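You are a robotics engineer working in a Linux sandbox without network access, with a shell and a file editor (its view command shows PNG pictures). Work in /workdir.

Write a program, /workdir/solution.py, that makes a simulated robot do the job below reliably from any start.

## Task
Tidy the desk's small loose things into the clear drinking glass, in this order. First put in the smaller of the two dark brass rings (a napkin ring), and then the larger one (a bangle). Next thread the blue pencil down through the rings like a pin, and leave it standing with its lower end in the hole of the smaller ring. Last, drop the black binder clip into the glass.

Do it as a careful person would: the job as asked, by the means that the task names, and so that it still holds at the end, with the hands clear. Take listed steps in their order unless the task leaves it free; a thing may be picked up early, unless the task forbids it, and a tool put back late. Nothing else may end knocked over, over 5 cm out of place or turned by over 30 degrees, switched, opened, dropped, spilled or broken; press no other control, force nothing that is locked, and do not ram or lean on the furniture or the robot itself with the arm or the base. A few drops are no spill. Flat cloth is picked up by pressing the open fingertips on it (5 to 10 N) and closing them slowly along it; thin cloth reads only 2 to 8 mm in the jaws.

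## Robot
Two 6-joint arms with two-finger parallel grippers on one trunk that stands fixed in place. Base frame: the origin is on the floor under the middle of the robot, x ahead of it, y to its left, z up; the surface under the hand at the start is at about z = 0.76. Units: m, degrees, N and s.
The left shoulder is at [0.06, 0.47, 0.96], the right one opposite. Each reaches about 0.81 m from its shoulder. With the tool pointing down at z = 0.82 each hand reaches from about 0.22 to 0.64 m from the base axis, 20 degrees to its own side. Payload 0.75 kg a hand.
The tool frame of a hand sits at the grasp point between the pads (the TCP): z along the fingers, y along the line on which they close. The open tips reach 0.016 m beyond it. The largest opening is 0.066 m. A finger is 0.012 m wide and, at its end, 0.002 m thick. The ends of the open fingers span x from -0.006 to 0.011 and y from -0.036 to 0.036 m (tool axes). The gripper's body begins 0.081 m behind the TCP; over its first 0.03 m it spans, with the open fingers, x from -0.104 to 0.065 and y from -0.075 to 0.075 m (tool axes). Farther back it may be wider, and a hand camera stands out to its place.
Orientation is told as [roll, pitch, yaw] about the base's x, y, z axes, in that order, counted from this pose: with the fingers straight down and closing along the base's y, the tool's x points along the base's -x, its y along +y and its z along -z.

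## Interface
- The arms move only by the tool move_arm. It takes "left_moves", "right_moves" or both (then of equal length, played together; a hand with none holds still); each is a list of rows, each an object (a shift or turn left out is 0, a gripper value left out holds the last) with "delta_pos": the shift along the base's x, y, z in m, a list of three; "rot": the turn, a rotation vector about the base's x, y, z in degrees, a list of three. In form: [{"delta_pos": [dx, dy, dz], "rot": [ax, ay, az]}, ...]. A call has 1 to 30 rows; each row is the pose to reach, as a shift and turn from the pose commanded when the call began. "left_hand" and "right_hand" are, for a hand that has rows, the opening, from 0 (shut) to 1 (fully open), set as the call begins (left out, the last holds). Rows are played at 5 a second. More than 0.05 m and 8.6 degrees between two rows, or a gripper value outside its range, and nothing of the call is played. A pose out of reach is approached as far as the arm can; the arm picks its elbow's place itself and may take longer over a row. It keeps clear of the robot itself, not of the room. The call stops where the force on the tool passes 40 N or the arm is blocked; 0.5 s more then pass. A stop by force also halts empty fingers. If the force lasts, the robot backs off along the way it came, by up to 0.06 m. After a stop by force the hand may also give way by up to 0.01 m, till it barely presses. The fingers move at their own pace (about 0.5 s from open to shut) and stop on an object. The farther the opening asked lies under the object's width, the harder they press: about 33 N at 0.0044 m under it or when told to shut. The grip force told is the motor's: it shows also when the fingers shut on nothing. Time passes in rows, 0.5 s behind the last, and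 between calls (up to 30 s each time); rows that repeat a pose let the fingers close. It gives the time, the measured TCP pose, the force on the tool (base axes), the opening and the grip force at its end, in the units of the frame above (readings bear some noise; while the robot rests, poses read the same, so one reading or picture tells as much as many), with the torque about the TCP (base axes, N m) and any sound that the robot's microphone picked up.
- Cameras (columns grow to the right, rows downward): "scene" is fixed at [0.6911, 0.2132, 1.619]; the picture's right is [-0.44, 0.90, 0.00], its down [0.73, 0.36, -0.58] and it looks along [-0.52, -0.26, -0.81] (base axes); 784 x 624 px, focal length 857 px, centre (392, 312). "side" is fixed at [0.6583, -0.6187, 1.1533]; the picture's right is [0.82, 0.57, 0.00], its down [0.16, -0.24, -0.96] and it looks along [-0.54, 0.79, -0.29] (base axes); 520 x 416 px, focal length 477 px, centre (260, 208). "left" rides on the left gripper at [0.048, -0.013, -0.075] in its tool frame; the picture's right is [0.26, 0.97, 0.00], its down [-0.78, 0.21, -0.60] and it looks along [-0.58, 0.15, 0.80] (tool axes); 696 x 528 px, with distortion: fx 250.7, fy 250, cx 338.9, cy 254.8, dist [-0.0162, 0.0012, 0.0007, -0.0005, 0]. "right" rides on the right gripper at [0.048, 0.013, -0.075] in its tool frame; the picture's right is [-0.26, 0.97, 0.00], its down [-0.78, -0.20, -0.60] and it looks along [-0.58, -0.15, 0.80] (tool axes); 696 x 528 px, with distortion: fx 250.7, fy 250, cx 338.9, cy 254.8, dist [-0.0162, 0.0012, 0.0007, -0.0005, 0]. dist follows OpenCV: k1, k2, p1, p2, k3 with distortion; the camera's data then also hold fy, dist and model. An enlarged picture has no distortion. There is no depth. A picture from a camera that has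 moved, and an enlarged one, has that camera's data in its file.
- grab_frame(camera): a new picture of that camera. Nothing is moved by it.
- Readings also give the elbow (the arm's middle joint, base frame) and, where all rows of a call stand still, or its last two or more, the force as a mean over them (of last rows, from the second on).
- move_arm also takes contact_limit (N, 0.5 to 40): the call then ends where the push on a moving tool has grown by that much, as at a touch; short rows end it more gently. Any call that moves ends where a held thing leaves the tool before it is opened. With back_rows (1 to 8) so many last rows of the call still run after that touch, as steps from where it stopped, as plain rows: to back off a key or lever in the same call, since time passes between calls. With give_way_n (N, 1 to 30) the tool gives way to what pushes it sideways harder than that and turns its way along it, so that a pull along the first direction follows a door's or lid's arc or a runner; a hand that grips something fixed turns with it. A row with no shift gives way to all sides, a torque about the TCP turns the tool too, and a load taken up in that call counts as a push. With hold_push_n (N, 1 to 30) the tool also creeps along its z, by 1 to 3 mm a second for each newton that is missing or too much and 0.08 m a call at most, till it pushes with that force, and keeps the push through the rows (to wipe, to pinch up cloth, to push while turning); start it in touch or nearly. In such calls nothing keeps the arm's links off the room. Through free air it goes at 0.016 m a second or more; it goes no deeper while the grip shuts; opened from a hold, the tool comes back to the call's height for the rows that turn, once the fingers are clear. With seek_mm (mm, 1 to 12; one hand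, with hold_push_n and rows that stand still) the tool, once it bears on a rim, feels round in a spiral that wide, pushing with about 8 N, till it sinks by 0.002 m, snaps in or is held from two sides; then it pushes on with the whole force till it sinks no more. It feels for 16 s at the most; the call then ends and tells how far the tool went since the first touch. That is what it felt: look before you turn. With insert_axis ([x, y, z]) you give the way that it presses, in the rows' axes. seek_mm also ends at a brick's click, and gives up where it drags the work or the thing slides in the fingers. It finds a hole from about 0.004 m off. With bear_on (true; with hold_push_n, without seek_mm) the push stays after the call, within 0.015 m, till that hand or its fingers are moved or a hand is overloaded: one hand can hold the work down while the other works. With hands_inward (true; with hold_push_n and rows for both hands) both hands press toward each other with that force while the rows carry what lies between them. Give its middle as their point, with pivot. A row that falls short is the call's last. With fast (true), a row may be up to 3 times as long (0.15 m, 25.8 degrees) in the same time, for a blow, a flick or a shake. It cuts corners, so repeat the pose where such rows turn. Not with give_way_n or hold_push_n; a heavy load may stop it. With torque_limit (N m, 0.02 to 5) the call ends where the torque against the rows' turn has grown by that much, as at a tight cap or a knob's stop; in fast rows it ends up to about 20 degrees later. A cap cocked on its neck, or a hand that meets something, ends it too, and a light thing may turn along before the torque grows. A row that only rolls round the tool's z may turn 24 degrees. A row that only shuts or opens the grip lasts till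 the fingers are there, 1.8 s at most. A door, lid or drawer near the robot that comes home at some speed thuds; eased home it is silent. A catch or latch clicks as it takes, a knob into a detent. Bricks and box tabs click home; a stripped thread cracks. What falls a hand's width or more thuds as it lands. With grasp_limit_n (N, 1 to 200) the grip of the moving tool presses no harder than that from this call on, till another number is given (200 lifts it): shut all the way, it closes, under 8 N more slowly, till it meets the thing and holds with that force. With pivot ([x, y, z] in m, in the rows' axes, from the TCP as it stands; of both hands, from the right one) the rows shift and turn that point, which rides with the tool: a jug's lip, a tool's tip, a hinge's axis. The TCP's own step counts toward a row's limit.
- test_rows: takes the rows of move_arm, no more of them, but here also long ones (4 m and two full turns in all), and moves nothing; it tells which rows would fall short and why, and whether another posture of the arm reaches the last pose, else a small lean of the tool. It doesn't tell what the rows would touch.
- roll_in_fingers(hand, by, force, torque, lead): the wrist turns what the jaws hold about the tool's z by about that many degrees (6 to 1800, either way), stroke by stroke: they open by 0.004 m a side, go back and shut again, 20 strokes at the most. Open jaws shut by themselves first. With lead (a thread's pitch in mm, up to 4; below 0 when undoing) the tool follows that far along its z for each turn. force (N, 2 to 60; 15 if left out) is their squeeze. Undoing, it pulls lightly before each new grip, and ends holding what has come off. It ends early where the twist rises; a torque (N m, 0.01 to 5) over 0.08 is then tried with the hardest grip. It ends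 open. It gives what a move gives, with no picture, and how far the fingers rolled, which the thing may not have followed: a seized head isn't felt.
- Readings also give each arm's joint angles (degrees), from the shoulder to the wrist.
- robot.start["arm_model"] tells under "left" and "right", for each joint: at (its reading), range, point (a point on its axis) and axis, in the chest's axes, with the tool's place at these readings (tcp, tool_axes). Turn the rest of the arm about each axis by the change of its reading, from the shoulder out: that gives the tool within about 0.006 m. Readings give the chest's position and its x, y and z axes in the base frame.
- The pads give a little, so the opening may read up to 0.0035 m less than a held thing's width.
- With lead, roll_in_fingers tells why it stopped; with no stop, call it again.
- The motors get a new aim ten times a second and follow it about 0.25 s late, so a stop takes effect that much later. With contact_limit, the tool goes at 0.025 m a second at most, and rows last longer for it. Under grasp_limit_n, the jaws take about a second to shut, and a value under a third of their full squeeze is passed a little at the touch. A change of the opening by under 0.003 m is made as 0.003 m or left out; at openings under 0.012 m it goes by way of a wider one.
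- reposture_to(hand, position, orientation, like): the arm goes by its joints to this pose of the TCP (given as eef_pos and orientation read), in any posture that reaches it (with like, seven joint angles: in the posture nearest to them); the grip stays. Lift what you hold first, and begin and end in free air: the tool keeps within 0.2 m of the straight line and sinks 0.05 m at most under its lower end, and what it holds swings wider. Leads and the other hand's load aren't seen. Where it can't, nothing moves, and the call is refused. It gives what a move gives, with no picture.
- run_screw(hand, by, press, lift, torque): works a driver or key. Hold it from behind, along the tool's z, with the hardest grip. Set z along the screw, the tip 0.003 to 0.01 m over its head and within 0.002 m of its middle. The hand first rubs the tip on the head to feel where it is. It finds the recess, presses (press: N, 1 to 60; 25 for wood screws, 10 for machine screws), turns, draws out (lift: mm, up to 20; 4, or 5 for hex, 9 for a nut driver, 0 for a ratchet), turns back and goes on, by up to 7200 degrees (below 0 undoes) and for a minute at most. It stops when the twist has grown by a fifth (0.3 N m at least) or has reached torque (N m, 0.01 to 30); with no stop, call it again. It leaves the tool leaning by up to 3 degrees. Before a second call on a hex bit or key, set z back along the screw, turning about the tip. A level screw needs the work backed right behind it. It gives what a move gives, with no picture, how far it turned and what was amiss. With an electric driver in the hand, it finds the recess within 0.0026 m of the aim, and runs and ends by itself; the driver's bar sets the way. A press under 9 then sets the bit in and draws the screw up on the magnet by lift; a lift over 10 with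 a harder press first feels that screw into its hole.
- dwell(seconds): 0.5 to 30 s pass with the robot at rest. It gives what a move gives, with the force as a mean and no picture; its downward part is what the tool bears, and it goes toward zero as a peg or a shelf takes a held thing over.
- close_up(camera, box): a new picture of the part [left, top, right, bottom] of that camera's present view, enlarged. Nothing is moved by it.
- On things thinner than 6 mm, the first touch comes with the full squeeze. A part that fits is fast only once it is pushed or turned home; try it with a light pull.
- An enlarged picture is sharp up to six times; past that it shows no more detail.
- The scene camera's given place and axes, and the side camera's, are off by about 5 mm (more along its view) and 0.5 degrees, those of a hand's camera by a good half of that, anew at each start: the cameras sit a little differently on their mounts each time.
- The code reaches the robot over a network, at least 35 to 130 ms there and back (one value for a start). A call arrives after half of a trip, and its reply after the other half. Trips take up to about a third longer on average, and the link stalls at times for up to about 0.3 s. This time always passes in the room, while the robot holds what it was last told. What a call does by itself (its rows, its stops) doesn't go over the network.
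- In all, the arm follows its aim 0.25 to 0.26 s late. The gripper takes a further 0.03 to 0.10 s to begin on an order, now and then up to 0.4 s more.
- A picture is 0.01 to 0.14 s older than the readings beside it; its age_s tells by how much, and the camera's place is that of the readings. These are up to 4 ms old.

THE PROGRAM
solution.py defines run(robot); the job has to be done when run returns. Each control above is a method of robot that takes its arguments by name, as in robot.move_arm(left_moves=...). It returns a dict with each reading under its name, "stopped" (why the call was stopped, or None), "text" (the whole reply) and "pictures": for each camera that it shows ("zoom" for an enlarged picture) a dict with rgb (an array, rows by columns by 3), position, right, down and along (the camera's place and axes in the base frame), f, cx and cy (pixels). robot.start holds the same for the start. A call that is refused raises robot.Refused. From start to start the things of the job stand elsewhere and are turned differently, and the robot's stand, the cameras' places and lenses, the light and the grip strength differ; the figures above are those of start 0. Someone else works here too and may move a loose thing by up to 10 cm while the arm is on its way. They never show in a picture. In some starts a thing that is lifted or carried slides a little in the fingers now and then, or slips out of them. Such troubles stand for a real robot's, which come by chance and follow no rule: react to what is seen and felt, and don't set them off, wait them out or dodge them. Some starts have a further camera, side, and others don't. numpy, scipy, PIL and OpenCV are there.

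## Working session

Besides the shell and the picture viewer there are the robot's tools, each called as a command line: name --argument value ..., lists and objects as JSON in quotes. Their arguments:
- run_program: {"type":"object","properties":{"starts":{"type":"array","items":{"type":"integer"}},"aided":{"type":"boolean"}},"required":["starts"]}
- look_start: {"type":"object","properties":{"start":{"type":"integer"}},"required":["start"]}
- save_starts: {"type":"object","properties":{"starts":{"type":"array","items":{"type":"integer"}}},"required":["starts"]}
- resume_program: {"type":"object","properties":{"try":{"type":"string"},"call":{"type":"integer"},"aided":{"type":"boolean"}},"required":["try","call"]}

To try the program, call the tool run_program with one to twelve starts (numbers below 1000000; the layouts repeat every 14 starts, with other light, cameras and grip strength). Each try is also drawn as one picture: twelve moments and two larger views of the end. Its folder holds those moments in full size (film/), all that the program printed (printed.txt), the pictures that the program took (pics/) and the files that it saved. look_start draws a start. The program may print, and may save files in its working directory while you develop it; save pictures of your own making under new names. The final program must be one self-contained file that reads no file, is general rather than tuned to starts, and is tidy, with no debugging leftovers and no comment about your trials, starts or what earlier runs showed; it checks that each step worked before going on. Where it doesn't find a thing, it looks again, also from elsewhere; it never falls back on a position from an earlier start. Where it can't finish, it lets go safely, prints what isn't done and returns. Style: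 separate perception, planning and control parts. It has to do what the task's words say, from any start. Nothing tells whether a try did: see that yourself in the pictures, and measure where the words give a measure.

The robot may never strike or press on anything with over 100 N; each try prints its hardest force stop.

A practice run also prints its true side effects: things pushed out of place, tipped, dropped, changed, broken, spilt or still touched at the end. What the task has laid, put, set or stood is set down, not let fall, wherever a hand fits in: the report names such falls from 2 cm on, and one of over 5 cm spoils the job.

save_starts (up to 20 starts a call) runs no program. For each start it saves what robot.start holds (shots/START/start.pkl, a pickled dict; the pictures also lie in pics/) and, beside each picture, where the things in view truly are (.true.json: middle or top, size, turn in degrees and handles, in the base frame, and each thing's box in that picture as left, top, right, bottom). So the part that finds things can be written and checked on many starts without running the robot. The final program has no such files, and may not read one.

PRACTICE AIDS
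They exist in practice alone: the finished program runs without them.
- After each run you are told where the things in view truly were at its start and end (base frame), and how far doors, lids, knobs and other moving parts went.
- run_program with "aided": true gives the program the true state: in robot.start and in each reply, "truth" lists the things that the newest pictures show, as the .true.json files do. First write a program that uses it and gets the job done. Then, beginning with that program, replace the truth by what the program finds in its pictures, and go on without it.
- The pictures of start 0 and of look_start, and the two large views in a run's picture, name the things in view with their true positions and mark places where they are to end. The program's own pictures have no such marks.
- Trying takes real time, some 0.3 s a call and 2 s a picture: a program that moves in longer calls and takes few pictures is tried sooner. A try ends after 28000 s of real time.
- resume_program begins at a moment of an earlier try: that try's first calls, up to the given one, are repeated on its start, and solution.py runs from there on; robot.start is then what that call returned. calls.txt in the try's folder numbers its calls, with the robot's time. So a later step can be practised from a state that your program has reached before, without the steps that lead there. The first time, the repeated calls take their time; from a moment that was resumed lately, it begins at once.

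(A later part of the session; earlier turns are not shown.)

```bash
cd /workdir; cat src/30_plan.py
```

```text
# ======================================================================================
# Planning
# ======================================================================================

# The jaws' opening on the way to a thing, as they hold it, and as they let it go in the glass.
FREE_GAP = {RING: 0.032, BANGLE: 0.036, PENCIL: 0.028, CLIP: 0.05}
HELD_GAP = {RING: 0.012, BANGLE: 0.012, PENCIL: 0.007, CLIP: 0.031}
DROP_GAP = {RING: 0.0175, BANGLE: 0.026, PENCIL: 0.028, CLIP: 0.039}

HIGH_LOOK, LOW_LOOK = 0.11, 0.05
YAWS = np.arange(0.0, 360.0, 10.0)

GRIPPER_BODY = np.vstack([
    grid([-0.02, 0.02], np.linspace(-0.075, 0.075, 11), [-0.072]),
    grid([-0.04, 0.0, 0.04], np.linspace(-0.075, 0.075, 7), [-0.098]),
    grid([0.045, 0.068], np.linspace(-0.035, 0.035, 5), [-0.068, -0.1]),
    [[x, y, z] for y in (-0.03, -0.01, 0.01, 0.03)
     for x, z in ((-0.065, -0.088), (-0.085, -0.095), (-0.106, -0.103), (-0.1, -0.15), (-0.06, -0.15))],
    *[circle(0.035, 8) - back * UP for back in (0.13, 0.17, 0.21)]])


def gripper_points(gap, load=None):
    """Points of the gripper in tool axes: first its body, then its fingers, then what they hold."""
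    back = np.r_[np.arange(0, 0.06, 0.005), 0.07, 0.08]
    fingers = [finger_edge(back, gap, x, y) for x in (-1, 0, 1) for y in (-1, 1)]
    return np.vstack([GRIPPER_BODY, *fingers, *(load.spine()[:1] if load else ())])


def in_room(points, pos, axes):
    """Points given in tool axes, in the room for one pose or many."""
    return pos[..., None, :] + points @ np.swapaxes(axes, -1, -2)


def arm_points(kin, pos, axes, gap):
    """Points on the gripper and the forearm, in the room for one pose or many."""
    elbow, wrist = kin.chain(kin.joints(pos, axes))[:2]
    fore = np.linspace(wrist, elbow, 12, axis=-2)
    sleeve = [fore + offset for offset in 0.03 * np.vstack([np.eye(3), -np.eye(3)])]
    return np.concatenate([in_room(gripper_points(gap), pos, axes), *sleeve], axis=-2)


def shaded(points, eye, marks):
    """For some sets of points: the share of some marks that each hides from an eye."""
    rays, lengths = unit(marks - eye), np.linalg.norm(marks - eye, axis=-1)
    along = (points - eye) @ rays.T
    aside = ((points - eye) ** 2).sum(axis=-1, keepdims=True) - along ** 2
    return ((aside < 0.014 ** 2) & (along < lengths)).any(axis=-2).mean(axis=-1)


def strain(kin, pos, axes):
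    """How near some poses are to the end of an arm's reach, its joints' stops and a straight wrist."""
    q, stretch = kin.joints(pos, axes), kin.stretch(pos, axes)
    spare = np.minimum(q - kin.limits[:, 0], kin.limits[:, 1] - q)
    shoulder, rolls = spare[..., 1], spare[..., [0, 3, 4, 5]].min(axis=-1)
    excesses = (stretch - 0.93) / 0.035, (8 - shoulder) / 4, (30 - rolls) / 15, (40 - q[..., 4]) / 12
    cost = sum(np.maximum(excess, 0) ** 2 for excess in excesses)
    return np.where((stretch < 0.986) & (shoulder > 2) & (rolls > 6) & (q[..., 4] > 20), cost, np.inf)


def in_rows(kin, path):
    """Thin out a fine path of joint angles to steps that one row of a move can take."""
    pos, axes = kin.pose(path)
    turns = Rotation.from_matrix(axes[1:] @ np.swapaxes(axes[:-1], 1, 2)).magnitude()
    steps = np.maximum(np.linalg.norm(np.diff(pos, axis=0), axis=1) / 0.025, np.degrees(turns) / 5)
    run = np.r_[0, np.cumsum(steps + 1e-6)]
    marks = np.linspace(0, run[-1], int(run[-1]) + 2)[1:]
    return np.column_stack([np.interp(marks, run, joint) for joint in path.T])


@dataclass
class Grip:
    """A way to take a thing off the desk, with the fingertips standing on the desk.

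    The pitch is the tool's. The thing's point lies so many degrees round from the tool's yaw,
    and the fingers take it so far back from that point. Rings are taken by their wall.
    """
    kind: str
    pitch: float
    round: float = 0.0
    back: float = 0.0

    def hold(self):
        """The thing in tool axes."""
        lean = np.radians(abs(self.pitch))
        over_tip = (REST_Z[self.kind] - DESK_Z - 0.0058 * np.sin(lean)) / np.cos(lean)
        ahead, up = np.array([heading(self.round), UP]) @ tool_axes(0, self.pitch)
        return Thing(self.kind, TIP - over_tip * UP + self.back * ahead, up if self.kind in RADIUS else ahead)

    @property
    def askew(self):
        return abs((self.round + 90) % 180 - 90) * (self.kind == CLIP)

    @property
    def serves(self):
        """Whether a thing held so can go into the glass, and not just to another place on the desk."""
        return not self.askew and (self.kind != PENCIL or self.back >= 0.1)

    def pose(self, point, yaw):
        axes = tool_axes(yaw, self.pitch)
        return point - axes @ self.hold().point, axes

    def yaw_for(self, thing, otherwise):
        return otherwise if self.kind in RADIUS else azimuth_of(thing.way) - self.round

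    def clip_points(self):
        """Points on a held clip's surface, in tool axes."""
        body = np.vstack([CLIP_BODY * [1, share, 1] for share in (1, 0.6, 0.2)])
        wire = np.column_stack([CLIP_WIRE, np.full(len(CLIP_WIRE), -0.002)])
        wire = np.vstack([wire, (wire[1:] + wire[:-1]) / 2])
        return self.hold().point + np.vstack([body, wire]) @ axis_turn(2, self.round).T @ tool_axes(0, self.pitch)


LEANS = [-38, -30, -20, -10, 0, 10, 20, 30, 38]
GRIPS = {
    RING: [Grip(RING, *row) for row in grid(range(-20, 21, 10), [-90, 90], [0.019])],
    BANGLE: [Grip(BANGLE, *row) for row in grid(range(-30, 31, 10), [-90, 90], [0.029])],
    PENCIL: [Grip(PENCIL, *row) for row in grid(LEANS, [0, 180], [0.035, 0.07, 0.1, 0.12, 0.14])],
    CLIP: [Grip(CLIP, *row) for row in grid(LEANS, [-25, -12, 0, 12, 25, 155, 168, 180, 192, 205], [0.001])],
}


@dataclass
class Pose:
    """A pose of a hand, what it costs in effort and risk, and the places from which to look on the way to it."""
    pos: np.ndarray = None
    axes: np.ndarray = None
    cost: float = np.inf
    stations: np.ndarray = None


@dataclass
class Pick:
    """Which arm takes a thing and how; and where it sets it down, if it can't bring it into the glass that way."""
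    arm: object = None
    grip: Grip = None
    yaw: float = 0.0
    cost: float = np.inf
    relay: Pose = None


def cheapest(options):
    return min(options, key=lambda option: option.cost)


class Planner:
    """Chooses grips, poses and ways for the arms."""

    RELAY_COST = 6.0

    def __init__(self, rig, room, eyes):
        self.rig, self.room = rig, room
        self.scene_eye = eyes.sight("scene").position
        self.sights = {side: eyes.sight(side) for side in rig.arms}
        self.failed = []
        self.relief = None

    def other_arm(self, arm, also=()):
        """A tree of points on the other arm, as it stands and at some further poses of its hand."""
        other = self.rig.other(arm)
        poses = [(other.pos, other.axes), *also]
        return cKDTree(np.vstack([arm_points(other.kin, *pose, other.gap) for pose in poses]))

    def room_for(self, arm, pos, axes, points, skip=None, hollow=False, also=()):
        """For some poses: the room that is left to what must not be touched, and to what had better not be."""
        placed = in_room(points, pos, axes)
        body = placed[:, :len(GRIPPER_BODY)]
        fore = np.linspace(*arm.kin.chain(arm.kin.joints(pos, axes))[:2], 6, axis=1)
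        other = self.other_arm(arm, also)
        firm = [self.room.from_glass(placed, hollow), self.room.from_stand(placed), body[..., 2] - DESK_Z - 0.004,
                other.query(placed[:, ::3], distance_upper_bound=0.08)[0] - 0.025,
                self.room.from_glass(fore) - 0.04, other.query(fore, distance_upper_bound=0.12)[0] - 0.065]
        return np.min([gaps.min(axis=1) for gaps in firm], axis=0), self.room.from_clutter(placed, skip).min(axis=1)

    def cost(self, arm, pos, axes, gap, base=0.0, margin=0.005, load=None, **how):
        """The cost of some poses on top of a base; it is infinite for those that can't be taken."""
        cost = base + strain(arm.kin, pos, axes)
        free = np.isfinite(cost)
        if free.any():
            firm, loose = self.room_for(arm, pos[free], axes[free], gripper_points(gap, load), **how)
            cost[free] += np.where(firm > 0, 10 * np.exp(-np.abs(firm) / margin), np.inf)
            cost[free] += 6 * np.exp(-np.maximum(loose, -0.012) / 0.008)
        return cost

    # ---- Taking things off the desk

    def desk_cost(self, arm, grip, points, yaws):
        """The cost of having the fingers on the desk at a thing, and of looking at it on the way there."""
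        pos, axes = grip.pose(points, yaws)
        gap = FREE_GAP[grip.kind]
        tips = in_room(TIP + np.array([[0, -gap / 2, 0], [0, gap / 2, 0]]), pos, axes)
        over_edge = np.clip((self.room.front + 0.012 - tips[..., 0].min(axis=-1)) / 0.012, 0, 1)
        grazing = max(grip.pitch - 15, 0) / 15
        base = (grip.pitch / 35) ** 2 + (grip.askew / 15) ** 2 + grazing ** 2 + 2 * over_edge
        cost = self.cost(arm, pos, axes, gap, base, skip=grip.kind)
        barred = np.where(np.isfinite(cost), 0, np.inf)
        for back in (LOW_LOOK, HIGH_LOOK):
            lookout = arm.kin.within_reach(pos - back * axes[..., 2], axes)
            cost = np.maximum(cost, 0.5 * self.cost(arm, lookout, axes, gap, barred, skip=grip.kind))
        return cost

    def pick(self, kind):
        """The best way to take a thing to the glass, or else to a place from which it can be taken there."""
        thing = self.room.things[kind]
        self.relief = self.room.relief()
        picks, releases = [], []
        for arm in self.rig.arms.values():
            for grip in GRIPS[kind]:
                yaws = np.atleast_1d(grip.yaw_for(thing, YAWS))
                cost = self.desk_cost(arm, grip, thing.point, yaws)
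                for tried in self.failed:
                    if tried.arm is arm and tried.grip.kind == kind:
                        apart = (yaws - tried.yaw + 180) % 360 - 180
                        cost = cost + 3 * np.exp(-(apart / 30) ** 2 - ((grip.pitch - tried.grip.pitch) / 15) ** 2)
                picks.append(Pick(arm, grip, yaws[np.argmin(cost)], cost.min()))
                releases.append(self.release(arm, grip).cost if grip.serves else np.inf)
        direct = cheapest(replace(pick, cost=pick.cost + release) for pick, release in zip(picks, releases))
        if direct.cost < min(releases) + self.RELAY_COST + 2:
            return direct
        return cheapest([direct, self.relay(kind, picks, releases)])

    def free_places(self, kind):
        """Places on the desk with room for a thing, and how it is turned at each."""
        room = self.room
        rows = grid(np.arange(0.26, 0.6, 0.04), np.arange(-0.24, 0.25, 0.04), [REST_Z[kind]], np.arange(0, 360, 30))
        points, turns = rows[:, :3], rows[:, 3]
        shape = Thing(kind, np.zeros(3), UP if kind in RADIUS else heading(0)).spine()[0]
        spines = in_room(shape, points, axis_turn(2, turns))
        gaps = [room.from_clutter(spines, kind), room.from_glass(spines) - 0.01, spines[..., 0] - room.front]
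        free = np.min(gaps, axis=(0, 2)) > 0.025
        return points[free], turns[free]

    def resting_place(self, arm, grip):
        """A pose near by in which to set down what a hand holds."""
        points, turns = self.free_places(grip.kind)
        cost = self.desk_cost(arm, grip, points, turns - grip.round) + np.linalg.norm(points - arm.pos, axis=1) / 0.1
        return cheapest([Pose()] + [Pose(*grip.pose(points[i], turns[i] - grip.round), cost[i]) for i in np.argsort(cost)[:1]])

    def relay(self, kind, picks, releases):
        """The best pick that only moves a thing to a free place on the desk."""
        points, turns = self.free_places(kind)
        onward = np.full(len(points), np.inf)
        for index in np.argsort(releases)[:10]:
            arm, grip = picks[index].arm, picks[index].grip
            onward = np.minimum(onward, releases[index] + self.desk_cost(arm, grip, points, turns - grip.round))
        if kind in RADIUS:
            onward = np.array([onward[(points == point).all(axis=1)].min() for point in points])
        best = np.argsort(onward)[:120]
        options = [Pick()]
        for pick in sorted(picks, key=lambda pick: pick.cost)[:10 if len(best) else 0]:
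            yaws = turns[best] - pick.grip.round
            cost = onward[best] + self.desk_cost(pick.arm, pick.grip, points[best], yaws)
            chosen = np.argmin(cost)
            options.append(replace(pick, cost=pick.cost + cost[chosen] + self.RELAY_COST,
                                   relay=Pose(*pick.grip.pose(points[best][chosen], yaws[chosen]))))
        return cheapest(options)

    # ---- Letting things go in the glass

    def release(self, arm, grip):
        """The best pose in which to let go of a thing in the glass."""
        ways = {RING: self.ring_releases, BANGLE: self.bangle_releases,
                PENCIL: self.pencil_releases, CLIP: self.clip_releases}
        pos, axes, cost = ways[grip.kind](arm, grip)
        best = np.argsort(cost)[:30]
        pos, axes, cost = pos[best], axes[best], cost[best]
        stations = self.stations(arm, grip, pos, axes)
        cost = cost + 0.5 * np.max([self.cost(arm, station, axes, HELD_GAP[grip.kind], load=grip.hold(), skip=grip.kind,
                                              hollow=True) for station in stations], axis=0)
        best = np.argmin(cost)
        return Pose(pos[best], axes[best], cost[best], stations[:, best])

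    def stations(self, arm, grip, pos, axes):
        """The places on the way to some release poses: two with a good view of the glass, and one right over it."""
        glass = self.room.things[GLASS].point
        centres, radius = grip.hold().spine()
        hang = radius - (centres @ np.swapaxes(axes, 1, 2))[..., 2].min(axis=1)
        if grip.kind == PENCIL:
            return at_height(pos, glass[2] + hang + 0.055)[None]
        lookouts = [glass - axes @ [0.022, 0, back] for back in (0.12, 0.08)]
        lookouts = [arm.kin.within_reach(at_height(p, np.maximum(p[:, 2], glass[2] + hang + 0.025)), axes) for p in lookouts]
        return np.array([*lookouts, at_height(pos, np.maximum(pos[:, 2], glass[2] + hang + 0.012))])

    def lowered(self, arm, grip, axes, point, base):
        """Poses that bring a held thing straight down to some points in the glass, and their cost."""
        pos = point - axes @ grip.hold().point
        return pos, axes, self.cost(arm, pos, axes, DROP_GAP[grip.kind], base, margin=0.002, skip=grip.kind, hollow=True)

    def ring_releases(self, arm, grip):
        """The napkin ring goes in as deep as the fingers fit; it hangs aslant, so that they stand in the middle."""
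        yaw, pitch, depth = grid(YAWS, [-10, 0, 10], [0.03, 0.034, 0.038]).T
        axes = turn(17 * heading(yaw + grip.round + 90)) @ tool_axes(yaw, grip.pitch + pitch)
        point = at_height(self.room.things[GLASS].point + 0.003 * heading(yaw + grip.round), RIM_Z - depth)
        return self.lowered(arm, grip, axes, point, (pitch / 8) ** 2 + (0.038 - depth) / 0.002)

    def bangle_releases(self, arm, grip):
        """The bangle is as wide as the glass, and passes its mouth only at a slant."""
        yaw, askew = grid(YAWS, [-40, -20, 0, 20, 40]).T
        axes = turn(30 * heading(yaw + grip.round + 90 + askew)) @ tool_axes(yaw, grip.pitch)
        return self.lowered(arm, grip, axes, at_height(self.room.things[GLASS].point, RIM_Z + 0.002), (askew / 30) ** 2)

    def pencil_releases(self, arm, grip):
        """The pencil goes in nearly upright, down to the glass's floor, and in view of the scene camera."""
        glass = self.room.things[GLASS].point
        axes = tool_axes(YAWS, grip.pitch + (85 if grip.round else -85))
        pos = at_height(glass, FLOOR_Z) - axes @ grip.hold().point
        hidden = [shaded(arm_points(arm.kin, pos + rise * UP, axes, HELD_GAP[PENCIL]), self.scene_eye, self.marks())
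                  for rise in (0.0, 0.06, 0.13)]
        base = 10 * np.mean(hidden, axis=0) + ((grip.back - 0.12) / 0.03) ** 2
        return pos, axes, self.cost(arm, pos, axes, DROP_GAP[PENCIL], base, margin=0.008, skip=PENCIL)

    def pencil_line(self, arm):
        """The way that the pencil is to point: through both rings, and leaning a little away from the hand."""
        ring, bangle = self.room.things[RING], self.room.things[BANGLE]
        away = unit(arm.axes[:, 2] * LEVEL)
        return unit(ring.point - bangle.point - 0.007 * (away - (away @ bangle.way) * bangle.way))

    def clip_releases(self, arm, grip):
        """The clip is dropped where it falls farthest before it meets the bangle or the pencil."""
        glass = self.room.things[GLASS].point
        yaw, pitch = grid(YAWS, np.arange(-40, 41, 10)).T
        shifts = grid(np.arange(-4, 5) * 0.003, np.arange(-4, 5) * 0.003, [0])
        points = (grip.clip_points() - grip.hold().point) @ np.swapaxes(tool_axes(yaw, pitch), 1, 2)
        cells = (points[:, None] + shifts[:, None])[..., 1::-1] / 0.001 + 60
        landings = (lookup(self.relief, cells, RIM_Z) - points[:, None, :, 2:]).max(axis=2)
        best = np.argmin(landings.mean(axis=-1), axis=1)
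        landing = landings[np.arange(len(best)), best]
        index, rise = grid(np.arange(len(best)), [-0.006, 0.002, 0.012]).T
        index = index.astype(int)
        z = np.maximum(RIM_Z + rise, landing[index].max(axis=1))
        base = (landing[index].mean(axis=1) - 0.81) / 0.005 + (z - RIM_Z) / 0.01
        return self.lowered(arm, grip, tool_axes(yaw[index], pitch[index]), at_height(glass + shifts[best[index]], z), base)

    # ---- Looking and travelling

    def marks(self):
        """Points on the glass's rim and axis, which a camera has to see to tell what goes on there."""
        glass = self.room.things[GLASS]
        return np.vstack([glass.spine()[0][::2], glass.point + np.linspace(-0.075, 0.03, 8)[:, None] * UP])

    def viewpoint(self, arm, unlike, also=()):
        """A pose from which a hand's camera looks down at the glass, from another side than some eyes do."""
        sight, glass = self.sights[arm.side], self.room.things[GLASS].point
        marks = np.vstack([self.marks(), glass + np.linspace(0.04, 0.12, 6)[:, None] * UP])
        azimuth, elevation, distance, lift, aside = grid(np.arange(0, 360, 15), [32, 42, 52], [0.19, 0.23, 0.28],
                                                         [14, 28, 42], [-25, 0, 25]).T
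        eyes = glass + 0.01 * UP - distance[:, None] * tool_axes(azimuth, 90 - elevation)[..., 2]
        axes = tool_axes(azimuth + aside, 90 - elevation - lift)
        pos = eyes - axes @ sight.position
        missed = 1 - sight.shows((marks - pos[:, None]) @ axes).mean(axis=1)
        base = np.where(missed < 0.4, 15 * missed, np.inf) + (distance - 0.19) / 0.06 + (aside / 35) ** 2
        for eye in unlike:
            base = base + 8 * (heading(azimuth) @ unit((glass - eye) * LEVEL)) ** 2
        cost = self.cost(arm, pos, axes, FULL_GAP, base, margin=0.018, also=also)
        best, other = np.argsort(cost)[:200], self.other_arm(arm, also).data
        cost = (cost[best] + [15 * shaded(other, eye, marks) for eye in eyes[best]]
                + 15 * shaded(arm_points(arm.kin, pos[best], axes[best], FULL_GAP), self.scene_eye, marks))
        best = best[np.argmin(cost)]
        return Pose(pos[best], axes[best], cost.min())

    def route(self, arm, pos, axes, gap, load=None):
        """Rows of joint angles to a pose: up as far as need be, across by the joints, and down."""
        kin = arm.kin
        points = gripper_points(max(gap, arm.gap), load)
        routes = []
        for height in (0.0, 0.88, 0.92, 0.96, 1.0, 1.05, 1.1):
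            rise, sink = (kin.joints(kin.within_reach(at_height(p, np.linspace(p[2], max(p[2], height), 20)), a), a)
                          for p, a in (kin.pose(arm.q), (pos, axes)))
            cross = np.linspace(rise[-1], sink[-1], 60)
            at, turned = kin.pose(cross)
            over_desk = in_room(points, at, turned)[..., 2].min(axis=1) - DESK_Z
            space = np.min([over_desk, *self.room_for(arm, at, turned, points, load and load.kind)])
            routes.append((space, np.vstack([arm.q, rise, cross, sink[::-1]])))
            if space > (0.04 if load else 0.03):
                break
        space, path = max(routes, key=lambda route: route[0])
        return in_rows(kin, path) if space > 0 else None
```

```bash
cd /workdir; cat src/40_control.py src/50_job.py dev/tail.py dev/mk.sh dev/rec.py
```

```text
# ======================================================================================
# Control
# ======================================================================================


class Blocked(Exception):
    """A move ended against something."""


class Arm:
    """Moves one arm, and makes up for the play that friction leaves in its joints."""

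    PLAY = np.array([0.11, 1.0, 0.3, 0.11, 0.11, 0.12])
    ROWS_PER_CALL = 24

    def __init__(self, rig, side):
        self.rig, self.side = rig, side
        start = rig.reading
        self.kin = Kinematics(start["arm_model"][side], start["chest position"])
        self.forget_command()

    def forget_command(self):
        self.command = self.q
        self.slack = np.zeros(6)

    def read(self, name):
        return self.rig.reading[f"{self.side}_{name}"]

    @property
    def q(self):
        return self.kin.from_reading(self.read("joint angles"))

    @property
    def told_pose(self):
        axes = Rotation.from_euler("xyz", self.read("orientation"), degrees=True).as_matrix() @ TOOL_DOWN
        return np.array(self.read("eef_pos")), axes

    @property
    def pos(self):
        return self.kin.corrected(*self.told_pose)[0]

    @property
    def axes(self):
        return self.kin.corrected(*self.told_pose)[1]

    @property
    def gap(self):
        return self.read("finger_gap")

    def play(self, q):
        """Half the width of each joint's dead band; the shoulder's grows with its load."""
        reach = norm((self.kin.chain(q)[1] - self.kin.shoulder)[:2])
        return self.PLAY + np.array([0, 0.9 * max(reach - 0.35, 0), 0, 0, 0, 0])

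    def send(self, rows, gap=None, **options):
        options[f"{self.side}_moves"] = [{"delta_pos": [float(x) for x in shift], "rot": [float(x) for x in spin]}
                                         for shift, spin in rows]
        if gap is not None:
            options[f"{self.side}_hand"] = float(np.clip(gap / FULL_GAP, 0, 1))
        self.rig.reading = self.rig.robot.move_arm(**options)
        if self.rig.reading["stopped"]:
            self.forget_command()
            raise Blocked(self.rig.reading["stopped"])

    def follow(self, path, gap=None):
        """Go through a list of joint angles; a joint that reverses is first taken across its dead band."""
        for first in range(0, len(path), self.ROWS_PER_CALL):
            before = self.q
            play = self.play(before)
            droop = self.command - before - self.slack * play
            from_pos, from_axes = self.kin.chain(self.command)[2:]
            rows = []
            for q in path[first:first + self.ROWS_PER_CALL]:
                self.slack = np.clip(self.slack + (q - before) / 0.1, -1, 1)
                commands = [self.command, q + droop + self.slack * play]
                pos, axes = self.kin.chain(commands)[2:]
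                parts = 1 + int(max(norm(pos[1] - pos[0]) / 0.047, norm(turn_between(*axes)) / 8.2))
                for pos, axes in zip(*self.kin.chain(np.linspace(*commands, parts + 1)[1:])[2:]):
                    rows.append((pos - from_pos, turn_between(from_axes, axes)))
                self.command, before = commands[1], q
            self.send(rows, gap)

    def line(self, pos, axes=None, step=0.02, gap=None):
        """Move the TCP along a straight line."""
        q = self.q
        from_pos, from_axes = self.kin.pose(q)
        shift = pos - self.pos
        spin = np.zeros(3) if axes is None else turn_between(self.axes, axes)
        count = int(max(norm(shift) / step, norm(spin) / 5)) + 1
        share = np.linspace(0, 1, count + 1)[1:, None]
        self.follow(self.kin.joints(from_pos + share * shift, turn(share * spin) @ from_axes), gap)

    def trim(self, pos, within=0.0008, tries=3):
        """Take out a small error of position with the joints that have little play."""
        for _ in range(tries):
            error = pos - self.pos
            if not within < norm(error) < 0.02:
                return
            q = self.q
            shift, spin = self.kin.jacobian(q)
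            with_shoulder = norm(error) > 0.005
            reluctance = np.diag([0.1, 0.1 if with_shoulder else 10, 0.1, 0.2, 0.1, 0.1])
            system = np.vstack([1000 * shift, (2.0 if with_shoulder else 0.3) * spin, reluctance])
            change = np.linalg.lstsq(system, np.r_[1000 * error, np.zeros(9)], rcond=None)[0]
            self.follow([q + change])

    def grip(self, gap, **options):
        self.send([(np.zeros(3), np.zeros(3))] * 2, gap, **options)


class Rig:
    """The robot, its newest readings and its two arms."""

    def __init__(self, robot):
        self.robot = robot
        self.reading = robot.start
        self.arms = {side: Arm(self, side) for side in ("left", "right")}

    def other(self, arm):
        return next(other for other in self.arms.values() if other is not arm)

# ======================================================================================
# The job
# ======================================================================================

ORDER = (RING, BANGLE, PENCIL, CLIP)
LOOKOUTS = ((0.31, 0.2, 1.04), (0.47, 0.2, 1.04), (0.36, 0.32, 1.04), (0.4, 0.12, 1.02))
PARK = (0.3, 0.42, 1.06)
TRIES = 7


class Trouble(Exception):
    """A step did not work out."""


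def own_side(arm, place):
    return np.array(place) * [1, np.sign(arm.kin.shoulder[1]), 1]


class Job:
    def __init__(self, robot):
        self.rig = Rig(robot)
        self.eyes = Eyes(self.rig)
        self.room = self.watch = self.planner = None
        self.held = None

    def survey(self):
        shots = list(self.eyes.first)
        for count, place in enumerate(LOOKOUTS):
            for arm in self.rig.arms.values():
                arm.follow(in_rows(arm.kin, np.linspace(arm.q, arm.kin.joints(own_side(arm, place), TOOL_DOWN), 40)))
            shots += [self.eyes.shoot(camera) for camera in self.eyes.gains]
            things = self.eyes.calibrate(shots) if count else {}
            if len(things) == len(SURE):
                break
        if GLASS not in things:
            raise Trouble("the glass was not found")
        self.room = Room([self.eyes.corrected(shot) for shot in shots], things)
        self.watch, self.planner = Watch(self.eyes, self.room), Planner(self.rig, self.room, self.eyes)

    def travel(self, arm, pos, axes, gap=None):
        load = self.held.grip.hold() if self.held and self.held.arm is arm else None
        rows = self.planner.route(arm, pos, axes, gap or arm.gap, load)
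        if rows is None:
            raise Trouble("there is no free way for the arm")
        arm.follow(rows, gap)

    def park(self, *arms):
        for arm in arms or self.rig.arms.values():
            if norm(arm.pos - own_side(arm, PARK)) > 0.03:
                self.travel(arm, own_side(arm, PARK), TOOL_DOWN)

    def holds(self, pick):
        return abs(pick.arm.gap - HELD_GAP[pick.grip.kind]) < (0.0045 if pick.grip.kind == PENCIL else 0.006)

    def check_hold(self):
        if not self.holds(self.held):
            raise Trouble(f"the {self.held.grip.kind} has slipped")

    def approach(self, pick):
        arm, grip, kind = pick.arm, pick.grip, pick.grip.kind
        planned = thing = self.room.things[kind]
        for back in (HIGH_LOOK, LOW_LOOK, LOW_LOOK, LOW_LOOK):
            pos, axes = grip.pose(thing.point, grip.yaw_for(thing, pick.yaw))
            lookout = arm.kin.within_reach(pos - back * axes[:, 2], axes)
            if back == HIGH_LOOK:
                self.travel(arm, lookout, axes, FREE_GAP[kind])
            else:
                arm.line(lookout, axes)
            before, thing = thing, self.watch.thing(arm.side, kind)
            if thing is None:
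                del self.room.things[kind]
                raise Trouble(f"the {kind} is not where it was")
            self.room.things[kind] = thing
            if thing.apart(planned) > 0.04:
                raise Trouble(f"the {kind} has moved")
            if back == LOW_LOOK and thing.apart(before) < 0.005:
                return grip.pose(thing.point, grip.yaw_for(thing, pick.yaw))
        raise Trouble(f"the {kind} does not lie still")

    def touch_down(self, arm, pos, axes):
        arm.line(pos + 0.02 * UP, axes)
        arm.trim(pos + 0.02 * UP)
        arm.line(pos + 0.002 * UP, step=0.007)
        for _ in range(4):
            height = arm.pos[2]
            arm.line(at_height(arm.pos, height - 0.005))
            if height - arm.pos[2] < 0.0025:
                return
        raise Trouble("the desk was not felt")

    def rise(self, arm, height):
        arm.line(arm.kin.within_reach(arm.pos + height * UP, arm.axes), step=0.012)

    def take(self, pick):
        arm, kind = pick.arm, pick.grip.kind
        self.touch_down(arm, *self.approach(pick))
        arm.grip(0.0)
        for _ in range(4):
            if arm.gap > HELD_GAP[kind] + 0.006:
                self.rise(arm, 0.002)
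        if not self.holds(pick):
            arm.grip(FREE_GAP[kind])
            raise Trouble(f"the fingers missed the {kind}")
        self.held = pick
        del self.room.things[kind]
        self.rise(arm, 0.03)
        self.check_hold()

    def set_down(self, place):
        arm, grip = self.held.arm, self.held.grip
        self.travel(arm, arm.kin.within_reach(place.pos + 0.04 * UP, place.axes), place.axes)
        self.touch_down(arm, place.pos, place.axes)
        self.let_go(FREE_GAP[grip.kind])
        self.room.things[grip.kind] = grip.hold().placed(place.pos, place.axes)
        self.rise(arm, 0.04)

    def let_go(self, gap):
        arm, self.held = self.held.arm, None
        arm.grip(gap)

    def hover(self, arm, grip):
        for _ in range(4):
            release, planned = self.planner.release(arm, grip), self.room.things[GLASS].point
            if not np.isfinite(release.cost):
                raise Trouble(f"the {grip.kind} can't be brought to the glass as it is held")
            shift = np.zeros(3)
            for count, station in enumerate([*release.stations, *release.stations[-1:].repeat(3, axis=0)]):
                if count:
                    arm.line(station + shift, release.axes)
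                else:
                    self.travel(arm, station, release.axes)
                if count >= 2:
                    arm.trim(station + shift)
                self.check_hold()
                change = self.watch.glass(arm.side, grip.hold().placed(arm.pos, arm.axes))
                if change is None:
                    self.watch.glance()
                    break
                shift = self.room.things[GLASS].point - planned
                if norm(shift) > 0.03 or count and change > 0.012:
                    break
                if count >= 2 and change < 0.003:
                    rim = (self.room.things[GLASS].point[2] - REST_Z[GLASS]) * UP
                    return replace(release, pos=release.pos + shift * LEVEL + rim, stations=release.stations + shift)
        raise Trouble("the glass does not stand still, or is not to be seen")

    def put_in(self, arm, grip):
        release = self.hover(arm, grip)
        halfway = (release.pos + release.stations[-1]) / 2
        arm.line(halfway, release.axes, step=0.008)
        arm.trim(halfway)
        arm.line(release.pos, step=0.006)
        arm.trim(release.pos, within=0.0015, tries=2)
        self.check_hold()
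        self.let_go(DROP_GAP[grip.kind])
        for station in release.stations[:0:-1]:
            arm.line(station, release.axes, step=0.012)
        views = self.watch.aligned(arm.side)
        self.park(arm)
        return views

    def post(self, observer, unlike, also=()):
        view = self.planner.viewpoint(observer, unlike, also)
        if not np.isfinite(view.cost):
            raise Trouble("no hand can look at the glass")
        self.travel(observer, view.pos, view.axes, FULL_GAP)

    def two_views(self, observer, views=(), top=0.03):
        views = [*views, *self.watch.aligned("scene", top)]
        tried = [view.position for view in views]
        for _ in range(3):
            if len(views) < 2:
                self.post(observer, tried)
                tried.append(observer.pos)
                views += self.watch.aligned(observer.side, top)
        if not views:
            raise Trouble("the glass is not to be seen")
        return views

    def thread(self, arm, grip):
        observer, hold = self.rig.other(arm), grip.hold()
        release = self.planner.release(arm, grip)
        self.travel(arm, release.stations[0], release.axes)
        self.post(observer, [self.planner.scene_eye], [(release.pos, release.axes)])
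        views = self.two_views(observer, self.watch.aligned(observer.side, 0.2), 0.2)
        pencil = fit_upright_pencil(views, hold.placed(arm.pos, arm.axes), 0.015)
        if pencil.score < 2:
            raise Trouble("the pencil is not to be seen over the glass")
        way = self.planner.pencil_line(arm)
        for back in (0.1, 0.05, 0.022, -0.002):
            tip = self.room.things[RING].point - back * way
            for _ in range(3):
                hold = pencil.held(arm.pos, arm.axes)
                axes = aimed(arm.axes, hold.way, way) if angle_between(pencil.way, way) > 2.5 else arm.axes
                arm.line(tip - axes @ hold.point, axes, step=0.01)
                arm.trim(tip - arm.axes @ hold.point, within=0.0015, tries=2)
                self.check_hold()
                views = self.watch.aligned(observer.side, 0.15) + self.watch.aligned("scene", 0.15)
                if not views:
                    raise Trouble("the glass is not where it was")
                pencil = fit_upright_pencil(views, hold.placed(arm.pos, arm.axes), 0.004)
                if norm((pencil.point - tip) * [1, 1, 0.5]) < 0.004:
                    break
        self.let_go(DROP_GAP[PENCIL])
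        arm.line(arm.pos - 0.07 * arm.axes[:, 2])
        self.park(arm)
        return self.watch.aligned(observer.side, 0.1)

    def inspect(self, kind, views):
        observer = min(self.rig.arms.values(), key=lambda arm: norm(arm.pos - self.room.things[GLASS].point))
        views = self.two_views(observer, views, 0.1 if kind == PENCIL else 0.03)
        if kind in RADIUS:
            thing = self.watch.ring_in_glass(views, kind)
        elif kind == PENCIL:
            thing = fit_upright_pencil(views, Thing(kind, self.room.things[RING].point - TUBE * UP, -UP), 0.015)
        else:
            thing = Thing(kind, self.room.things[GLASS].point)
        if thing:
            self.room.things[kind] = thing
            self.room.inside.add(kind)

    def search(self, kind):
        for place in LOOKOUTS:
            for arm in self.rig.arms.values():
                self.travel(arm, own_side(arm, place), TOOL_DOWN, FULL_GAP)
                seen = self.watch.glance(arm.side)
                self.park(arm)
                if kind in seen:
                    return
        raise Trouble(f"the {kind} was not found")

    def clear_hands(self):
        if self.held and self.held.arm.gap > 0.002:
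            place = self.planner.resting_place(self.held.arm, self.held.grip)
            if not np.isfinite(place.cost):
                raise Trouble("there is no place to set the thing down")
            self.set_down(place)
        self.held = None
        self.park()

    def attempt(self, kind):
        self.clear_hands()
        self.watch.glance()
        if kind not in self.room.things:
            self.search(kind)
        pick = self.planner.pick(kind)
        if not np.isfinite(pick.cost):
            raise Trouble(f"the {kind} can't be reached")
        self.planner.failed.append(pick)
        self.take(pick)
        if pick.relay:
            self.set_down(pick.relay)
        else:
            self.inspect(kind, (self.thread if kind == PENCIL else self.put_in)(pick.arm, pick.grip))

    def do(self, kind):
        for _ in range(TRIES):
            try:
                self.attempt(kind)
            except (Trouble, Blocked) as trouble:
                print(trouble)
            if kind in self.room.inside:
                return
        raise Trouble(f"the {kind} is not in the glass")


def run(robot):
    job = Job(robot)
    job.survey()
    for kind in ORDER:
        job.do(kind)
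    job.clear_hands()


# ---- development only
import pickle, time, traceback
np.set_printoptions(precision=4, suppress=True, linewidth=200)
_log = open('log.txt', 'w'); _rec = []; _truth = {}; _job = [None]
_KIND = {'napkin ring': RING, 'brass bangle': BANGLE, 'tumbler': GLASS, 'pencil': PENCIL, 'binder clip': CLIP}
def _yp(axes):
    yaw = azimuth_of(axes[:, 1]) - 90
    return f'yaw {yaw % 360:.0f} p {np.degrees(np.arctan2(axes[:, 2] @ heading(yaw), -axes[2, 2])):.0f}'
def _f(x):
    if isinstance(x, Thing): return f'<{x.kind[:6]} {x.point.round(4)} {x.way.round(2)} s{x.score:.2f}>'
    if isinstance(x, Arm): return x.side
    if isinstance(x, Grip): return f'G({x.kind[:6]} p{x.pitch:.0f} r{x.round:.0f} b{x.back})'
    if isinstance(x, Pick): return f'Pick({x.arm and x.arm.side} {_f(x.grip)} yaw {x.yaw:.0f} c{x.cost:.1f} relay {_f(x.relay)})'
    if isinstance(x, Pose): return f'Pose({_f(x.pos)} {_f(x.axes)} c{x.cost:.1f})'
    if isinstance(x, View): return 'view'
    if isinstance(x, np.ndarray): return _yp(x) if x.shape == (3, 3) else str(x.round(4)) if x.size < 7 else f'arr{x.shape}'
    if isinstance(x, (list, tuple)): return '[' + ' '.join(map(_f, x)) + ']'
    if isinstance(x, float): return f'{x:.4f}'
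    return str(x)[:60]
def _say(*a):
    j = _job[0]
    print(f'{j.rig.reading["clock"]:6.1f}' if j else '', *a, file=_log, flush=True)
def _wrap(owner, name, state=False, top=False):
    g = globals()
    fn = g[name] if owner is None else getattr(owner, name)
    def w(*a, **k):
        if top and _depth[0]: return fn(*a, **k)
        _depth[0] += owner is Planner
        try: r = fn(*a, **k)
        except Exception as e:
            _say(name, '!!', type(e).__name__, e); raise
        finally: _depth[0] -= owner is Planner
        arm = next((x.arm if isinstance(x, Pick) else x for x in a if isinstance(x, (Arm, Pick))), None)
        _say(name, _f([x for x in a[owner is not None:] if not isinstance(x, (View, list))]), '->', _f(r), f'| {arm.pos.round(4)} gap {arm.gap:.4f} F {np.round(arm.read("wrist_force"))}' if state and arm else '')
        return r
    if owner is None: g[name] = w
    else: setattr(owner, name, w)
_depth = [0]
for _n in ('pick', 'release', 'viewpoint'): _wrap(Planner, _n, top=True)
for _n in ('travel', 'touch_down', 'attempt', 'set_down', 'search'):
    if hasattr(Job, _n): _wrap(Job, _n, state=True)
for _n in ('trim', 'grip'): _wrap(Arm, _n, state=True)
for _n in ('thing', 'glass', 'glance'): _wrap(Watch, _n)
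for _n in ('fit_ring', 'fit_upright_pencil'): _wrap(None, _n)
_align = align
def align(view, *a):
    v, m = _align(view, *a); g = a[0].point
    _say('align', f'{m:.2f}', 'shift', (1000 * (view.position + view.axes @ v.axes.T @ (g - v.position) - g)).round(1), 'tilt', turn_between(view.axes, v.axes).round(1), f'grain {1000 * v.grain(g):.2f}')
    _rec[-1] = _rec[-1][:5] + ((v.position, v.axes, m),)
    return v, m
_look = Eyes.look
def _keep(self, camera, points=None):
    v = _look(self, camera, points); _rec.append((camera, _job[0].rig.reading['clock'], v, dict(_truth), dict(_job[0].room.things) if _job[0].room else {}, None))
    _say('  pic', len(_rec) - 1, camera, 'call', _job[0].rig.robot.n); return v
Eyes.look = _keep
class _Robot:
    def __init__(s, r): s.r = r; s.start = r.start; s.Refused = r.Refused; s.n = 0
    def move_arm(s, **k):
        s.n += 1; r = s.r.move_arm(**k)
        if r['stopped']: _say('STOPPED call', s.n, r['stopped'])
        if 'sound' in r['text'].lower() or 'thud' in r['text'] or 'clink' in r['text']: _say('TEXT', [l for l in r['text'].split('\n') if 'ound' in l or 'thud' in l])
        return r
    def grab_frame(s, **k): return s.seen(s.r.grab_frame(**k))
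    def close_up(s, **k): return s.seen(s.r.close_up(**k))
    def seen(s, r):
        s.n += 1
        for t in r.get('truth') or []:
            if t['name'] in _KIND:
                new = (t['centre'], t['yaw'], t['tilt'])
                if _truth.get(t['name']) != new: _say('  TRUE', t['name'], *new)
                _truth[t['name']] = new
        return r
_init = Job.__init__
def _newinit(self, robot): _init(self, robot); _job[0] = self
Job.__init__ = _newinit
_run = run
def run(robot):
    t0 = time.process_time()
    try: _run(_Robot(robot))
    except Exception: _say(traceback.format_exc()); print(traceback.format_exc()[-600:])
    j = _job[0]
    if j and j.room: _say('END', _f(list(j.room.things.values())), j.room.inside, 'cpu', round(time.process_time() - t0))
    out = []
    for cam, t, v, tr, th, al in _rec:
        d = dict(v.__dict__); g = j.eyes.gains[cam]
        d['rgb'] = cv2.imencode('.png', np.clip(np.round(v.rgb / g), 0, 255).astype(np.uint8))[1]; d['clear'] = cv2.imencode('.png', v.clear.astype(np.uint8))[1]
        out.append(dict(al=al, cam=cam, t=t, view=d, gains=g, truth=tr, things={k: (x.point, x.way) for k, x in th.items()}))
    pickle.dump(out, open('rec.pkl', 'wb'))
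#!/bin/sh
cd /workdir; if [ "$1" = final ]; then cat src/*.py > solution.py; else cat src/*.py dev/tail.py > solution.py; fi; python -c "import ast;ast.parse(open('solution.py').read())"; python -m pyflakes solution.py 2>/dev/null | head
exec(open('/workdir/dev/env.py').read())
def rec(run):
    R=pickle.load(open(glob.glob(f'/workdir/runs/{run}*/rec.pkl')[0],'rb'))
    for r in R:
        v=View.__new__(View); v.__dict__.update(r['view']); r['raw']=cv2.imdecode(v.rgb,1); v.rgb=r['raw']*r['gains']; v.clear=cv2.imdecode(v.clear,0).astype(np.float32); r['view']=v
        r['things']={k:Thing(k,*x) for k,x in r['things'].items()}
    return R
def crop(r,centre=None,half=0.08,draw=(),size=400,gain=1.0):
    v=r['view']; c=r['things'][GLASS].point if centre is None else centre
    p=v.project(c); h=half/v.grain(c)*(1.0 if r['cam'] in('scene','side') else 1.15); k=size/2/h
    im=cv2.warpAffine(np.clip(r['raw']*gain,0,255).astype(np.uint8),np.array([[k,0,size/2-k*p[0]],[0,k,size/2-k*p[1]]]),(size,size),flags=cv2.INTER_CUBIC)
    for t in draw:
        for q in v.project(t.spine()[0] if isinstance(t,Thing) else t): cv2.circle(im,tuple(((q-p)*k+size/2).round().astype(int).tolist()),1,(0,255,0),-1)
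    return im
if __name__=='__main__':
    R=rec(sys.argv[1]); ims=[]
    for i in map(int,sys.argv[2:]):
        r=R[i]; im=r['raw'].copy() if r['cam']!='scene' else crop(r,half=0.12,size=528); im=np.clip(im*1.4,0,255).astype(np.uint8); cv2.putText(im,f"{i} {r['cam']}",(5,22),0,0.8,(255,255,0),2); ims.append(im)
    sheet(ims,'/workdir/v/a.png',min(len(ims),3),520)
```

```bash
cd /workdir; sh dev/mk.sh
```

```text
(no output)
```

run_program --starts '[0,4]' --aided true

```text
start 0: the program ran to its end; ended at 335 s after 205 calls; force stops 3, the hardest at 63 N; side effects: pencil on the floor; pencil was dropped, not set down; picture: runs/022_start0/film.png
truly, at the start (base frame, m): napkin ring middle [0.239, -0.02, 0.766], turned 6.0 degrees; tumbler middle [0.391, 0.005, 0.806], turned 66.0 degrees; brass bangle middle [0.275, -0.122, 0.766], turned 121.0 degrees; pencil middle [0.239, 0.182, 0.764], turned 73.0 degrees; binder clip middle [0.484, -0.068, 0.768], turned 14.0 degrees; lid middle [0.575, 0.03, 0.844], turned -90.0 degrees; lid middle [0.54, -0.03, 0.799], turned -90.0 degrees; vitamin bottle middle [0.575, 0.03, 0.804], turned -90.0 degrees; balm jar middle [0.54, -0.03, 0.781], turned -90.0 degrees; stapled report middle [0.5, 0.32, 0.773], turned -70.0 degrees; file folder middle [0.55, 0.302, 0.798], turned 58.0 degrees; file folder middle [0.51, 0.326, 0.781], turned 14.0 degrees; lid middle [0.67, 0.09, 0.879], turned -90.0 degrees; letter middle [0.55, 0.32, 0.803], its own corners [[0.374, 0.313, 0.803], [0.512, 0.148, 0.803], [0.726, 0.327, 0.803], [0.587, 0.492, 0.803]], 100% lying open; stapled report middle [0.54, 0.32, 0.79], turned -30.0 degrees; file folder middle [0.47, 0.35, 0.764], turned -30.0 degrees
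truly, at the end (base frame, m): napkin ring middle [0.392, -0.001, 0.778], turned -46.0 degrees; tumbler middle [0.391, 0.004, 0.806], turned 67.0 degrees; brass bangle middle [0.391, 0.004, 0.834], turned -164.0 degrees; pencil middle [0.166, 0.225, 0.034], turned 50.0 degrees; binder clip middle [0.484, -0.068, 0.768], turned 14.0 degrees; letter middle [0.41, -0.445, 0.787], its own corners [[0.273, -0.368, 0.79], [0.301, -0.555, 0.77], [0.547, -0.522, 0.789], [0.518, -0.335, 0.766]], 100% lying open; stapled manual middle [0.425, -0.41, 0.763], turned -82.0 degrees; keyboard middle [0.445, -0.525, 0.778], turned -52.0 degrees; file folder middle [0.47, 0.35, 0.764], turned -30.0 degrees; file folder middle [0.51, 0.326, 0.781], turned 14.0 degrees; keyboard enter key middle [0.486, -0.572, 0.786], slid to -0.0 (shut 0.0, open 0.003); stapled report middle [0.5, 0.32, 0.773], turned -70.0 degrees; letter middle [0.55, 0.32, 0.803], its own corners [[0.374, 0.313, 0.803], [0.512, 0.148, 0.803], [0.726, 0.327, 0.803], [0.587, 0.492, 0.803]], 100% lying open; stapled report middle [0.54, 0.32, 0.79], turned -30.0 degrees; file folder middle [0.55, 0.302, 0.798], turned 58.0 degrees; keyboard print key middle [0.551, -0.563, 0.786], slid to -0.0 (shut 0.0, open 0.003)
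truly, parts that move: keyboard enter key slides from 0 (shut) to 3 (open) mm: -0 at the start, -0 to -0 on the way, -0 at the end; keyboard print key slides from 0 (shut) to 3 (open) mm: -0 at the start, -0 to -0 on the way, -0 at the end; monitor power key slides from 0 (shut) to 3 (open) mm: -0 at the start, -0 to -0 on the way, -0 at the end; computer backup key slides from 0 (shut) to 3 (open) mm: -0 at the start, -0 to -0 on the way, -0 at the end
stopped in row 1 (left hand): the force on the tool passed its limit at 55 N (the readings are from after the stop); the commanded pose is now the measured one
stopped in row 1 (left hand): the force on the tool passed its limit at 63 N (the readings are from after the stop); the commanded pose is now the measured one
stopped in row 1 (left hand): the force on the tool passed its limit at 57 N (the readings are from after the stop); the commanded pose is now the measured one
the pencil is not where it was
the pencil was not found
the pencil was not found
the pencil was not found
Traceback (most recent call last):
  File "solution.py", line 1881, in run
    try: _run(_Robot(robot))
         ~~~~^^^^^^^^^^^^^^^
  File "solution.py", line 1799, in run
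    job.do(kind)
    ~~~~~~^^^^^^
  File "solution.py", line 1792, in do
    raise Trouble(f"the {kind} is not in the glass")
<run_path>.Trouble: the pencil is not in the glass

start 4: the program ran to its end; ended at 132 s after 90 calls; force stops 0; side effects: none; picture: runs/022_start4/film.png
truly, at the start (base frame, m): napkin ring middle [0.333, -0.12, 0.766], turned -119.0 degrees; tumbler middle [0.33, 0.1, 0.806], turned -90.0 degrees; brass bangle middle [0.37, -0.009, 0.766], turned -115.0 degrees; pencil middle [0.314, 0.17, 0.764], turned 174.0 degrees; binder clip middle [0.472, -0.007, 0.768], turned 180.0 degrees; letter middle [0.41, -0.345, 0.787], its own corners [[0.273, -0.268, 0.79], [0.301, -0.455, 0.77], [0.547, -0.422, 0.789], [0.518, -0.235, 0.766]], 100% lying open; stapled manual middle [0.425, -0.31, 0.763], turned -82.0 degrees; lid middle [0.575, 0.13, 0.844], turned -90.0 degrees; lid middle [0.54, 0.07, 0.799], turned -90.0 degrees; usb stick middle [0.54, -0.1, 0.764], turned -20.0 degrees; monitor middle [0.7, -0.115, 0.975], turned -88.0 degrees; vitamin bottle middle [0.575, 0.13, 0.804], turned -90.0 degrees; balm jar middle [0.54, 0.07, 0.781], turned -90.0 degrees; keyboard middle [0.445, -0.425, 0.778], turned -52.0 degrees; lid middle [0.67, 0.19, 0.879], turned -90.0 degrees; file folder middle [0.55, 0.402, 0.798], turned 58.0 degrees
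truly, at the end (base frame, m): napkin ring middle [0.335, 0.102, 0.778], turned -154.0 degrees; tumbler middle [0.33, 0.1, 0.806], turned -90.0 degrees; brass bangle middle [0.33, 0.101, 0.834], turned 38.0 degrees; pencil middle [0.314, 0.17, 0.764], turned 174.0 degrees; binder clip middle [0.472, -0.007, 0.768], turned 180.0 degrees; letter middle [0.41, -0.345, 0.787], its own corners [[0.273, -0.268, 0.79], [0.301, -0.455, 0.77], [0.547, -0.422, 0.789], [0.518, -0.235, 0.766]], 100% lying open; keyboard middle [0.445, -0.425, 0.778], turned -52.0 degrees; keyboard enter key middle [0.485, -0.472, 0.786], slid to -0.0 (shut 0.0, open 0.003); stapled manual middle [0.425, -0.31, 0.763], turned -82.0 degrees; legal pad middle [0.37, -0.58, 0.763], turned 10.0 degrees; letter middle [0.55, 0.42, 0.803], its own corners [[0.374, 0.413, 0.803], [0.513, 0.248, 0.803], [0.726, 0.427, 0.803], [0.588, 0.592, 0.803]], 100% lying open; file folder middle [0.55, 0.402, 0.798], turned 58.0 degrees; file folder middle [0.51, 0.426, 0.781], turned 14.0 degrees; stapled report middle [0.5, 0.42, 0.773], turned -70.0 degrees; keyboard print key middle [0.551, -0.463, 0.786], slid to -0.0 (shut 0.0, open 0.003); file folder middle [0.47, 0.45, 0.764], turned -30.0 degrees
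truly, parts that move: monitor power key slides from 0 (shut) to 3 (open) mm: -0 at the start, -0 to -0 on the way, -0 at the end; keyboard enter key slides from 0 (shut) to 3 (open) mm: -0 at the start, -0 to -0 on the way, -0 at the end; keyboard print key slides from 0 (shut) to 3 (open) mm: -0 at the start, -0 to -0 on the way, -0 at the end; keyboard sleep key slides from 0 (shut) to 3 (open) mm: -0 at the start, -0 to -0 on the way, -0 at the end
the pencil does not lie still
tion.py", line 1488, in follow
    self.send(rows, gap)
    ~~~~~~~~~^^^^^^^^^^^
  File "solution.py", line 1467, in send
    self.rig.reading = self.rig.robot.move_arm(**options)
                       ~~~~~~~~~~~~~~~~~~~~~~~^^^^^^^^^^^
  File "solution.py", line 1861, in move_arm
    s.n += 1; r = s.r.move_arm(**k)
                  ~~~~~~~~~~~~^^^^^
           ~~~~~~~~~~~~^^
Refused: the rows must be a list of 1 to 30 entries
```

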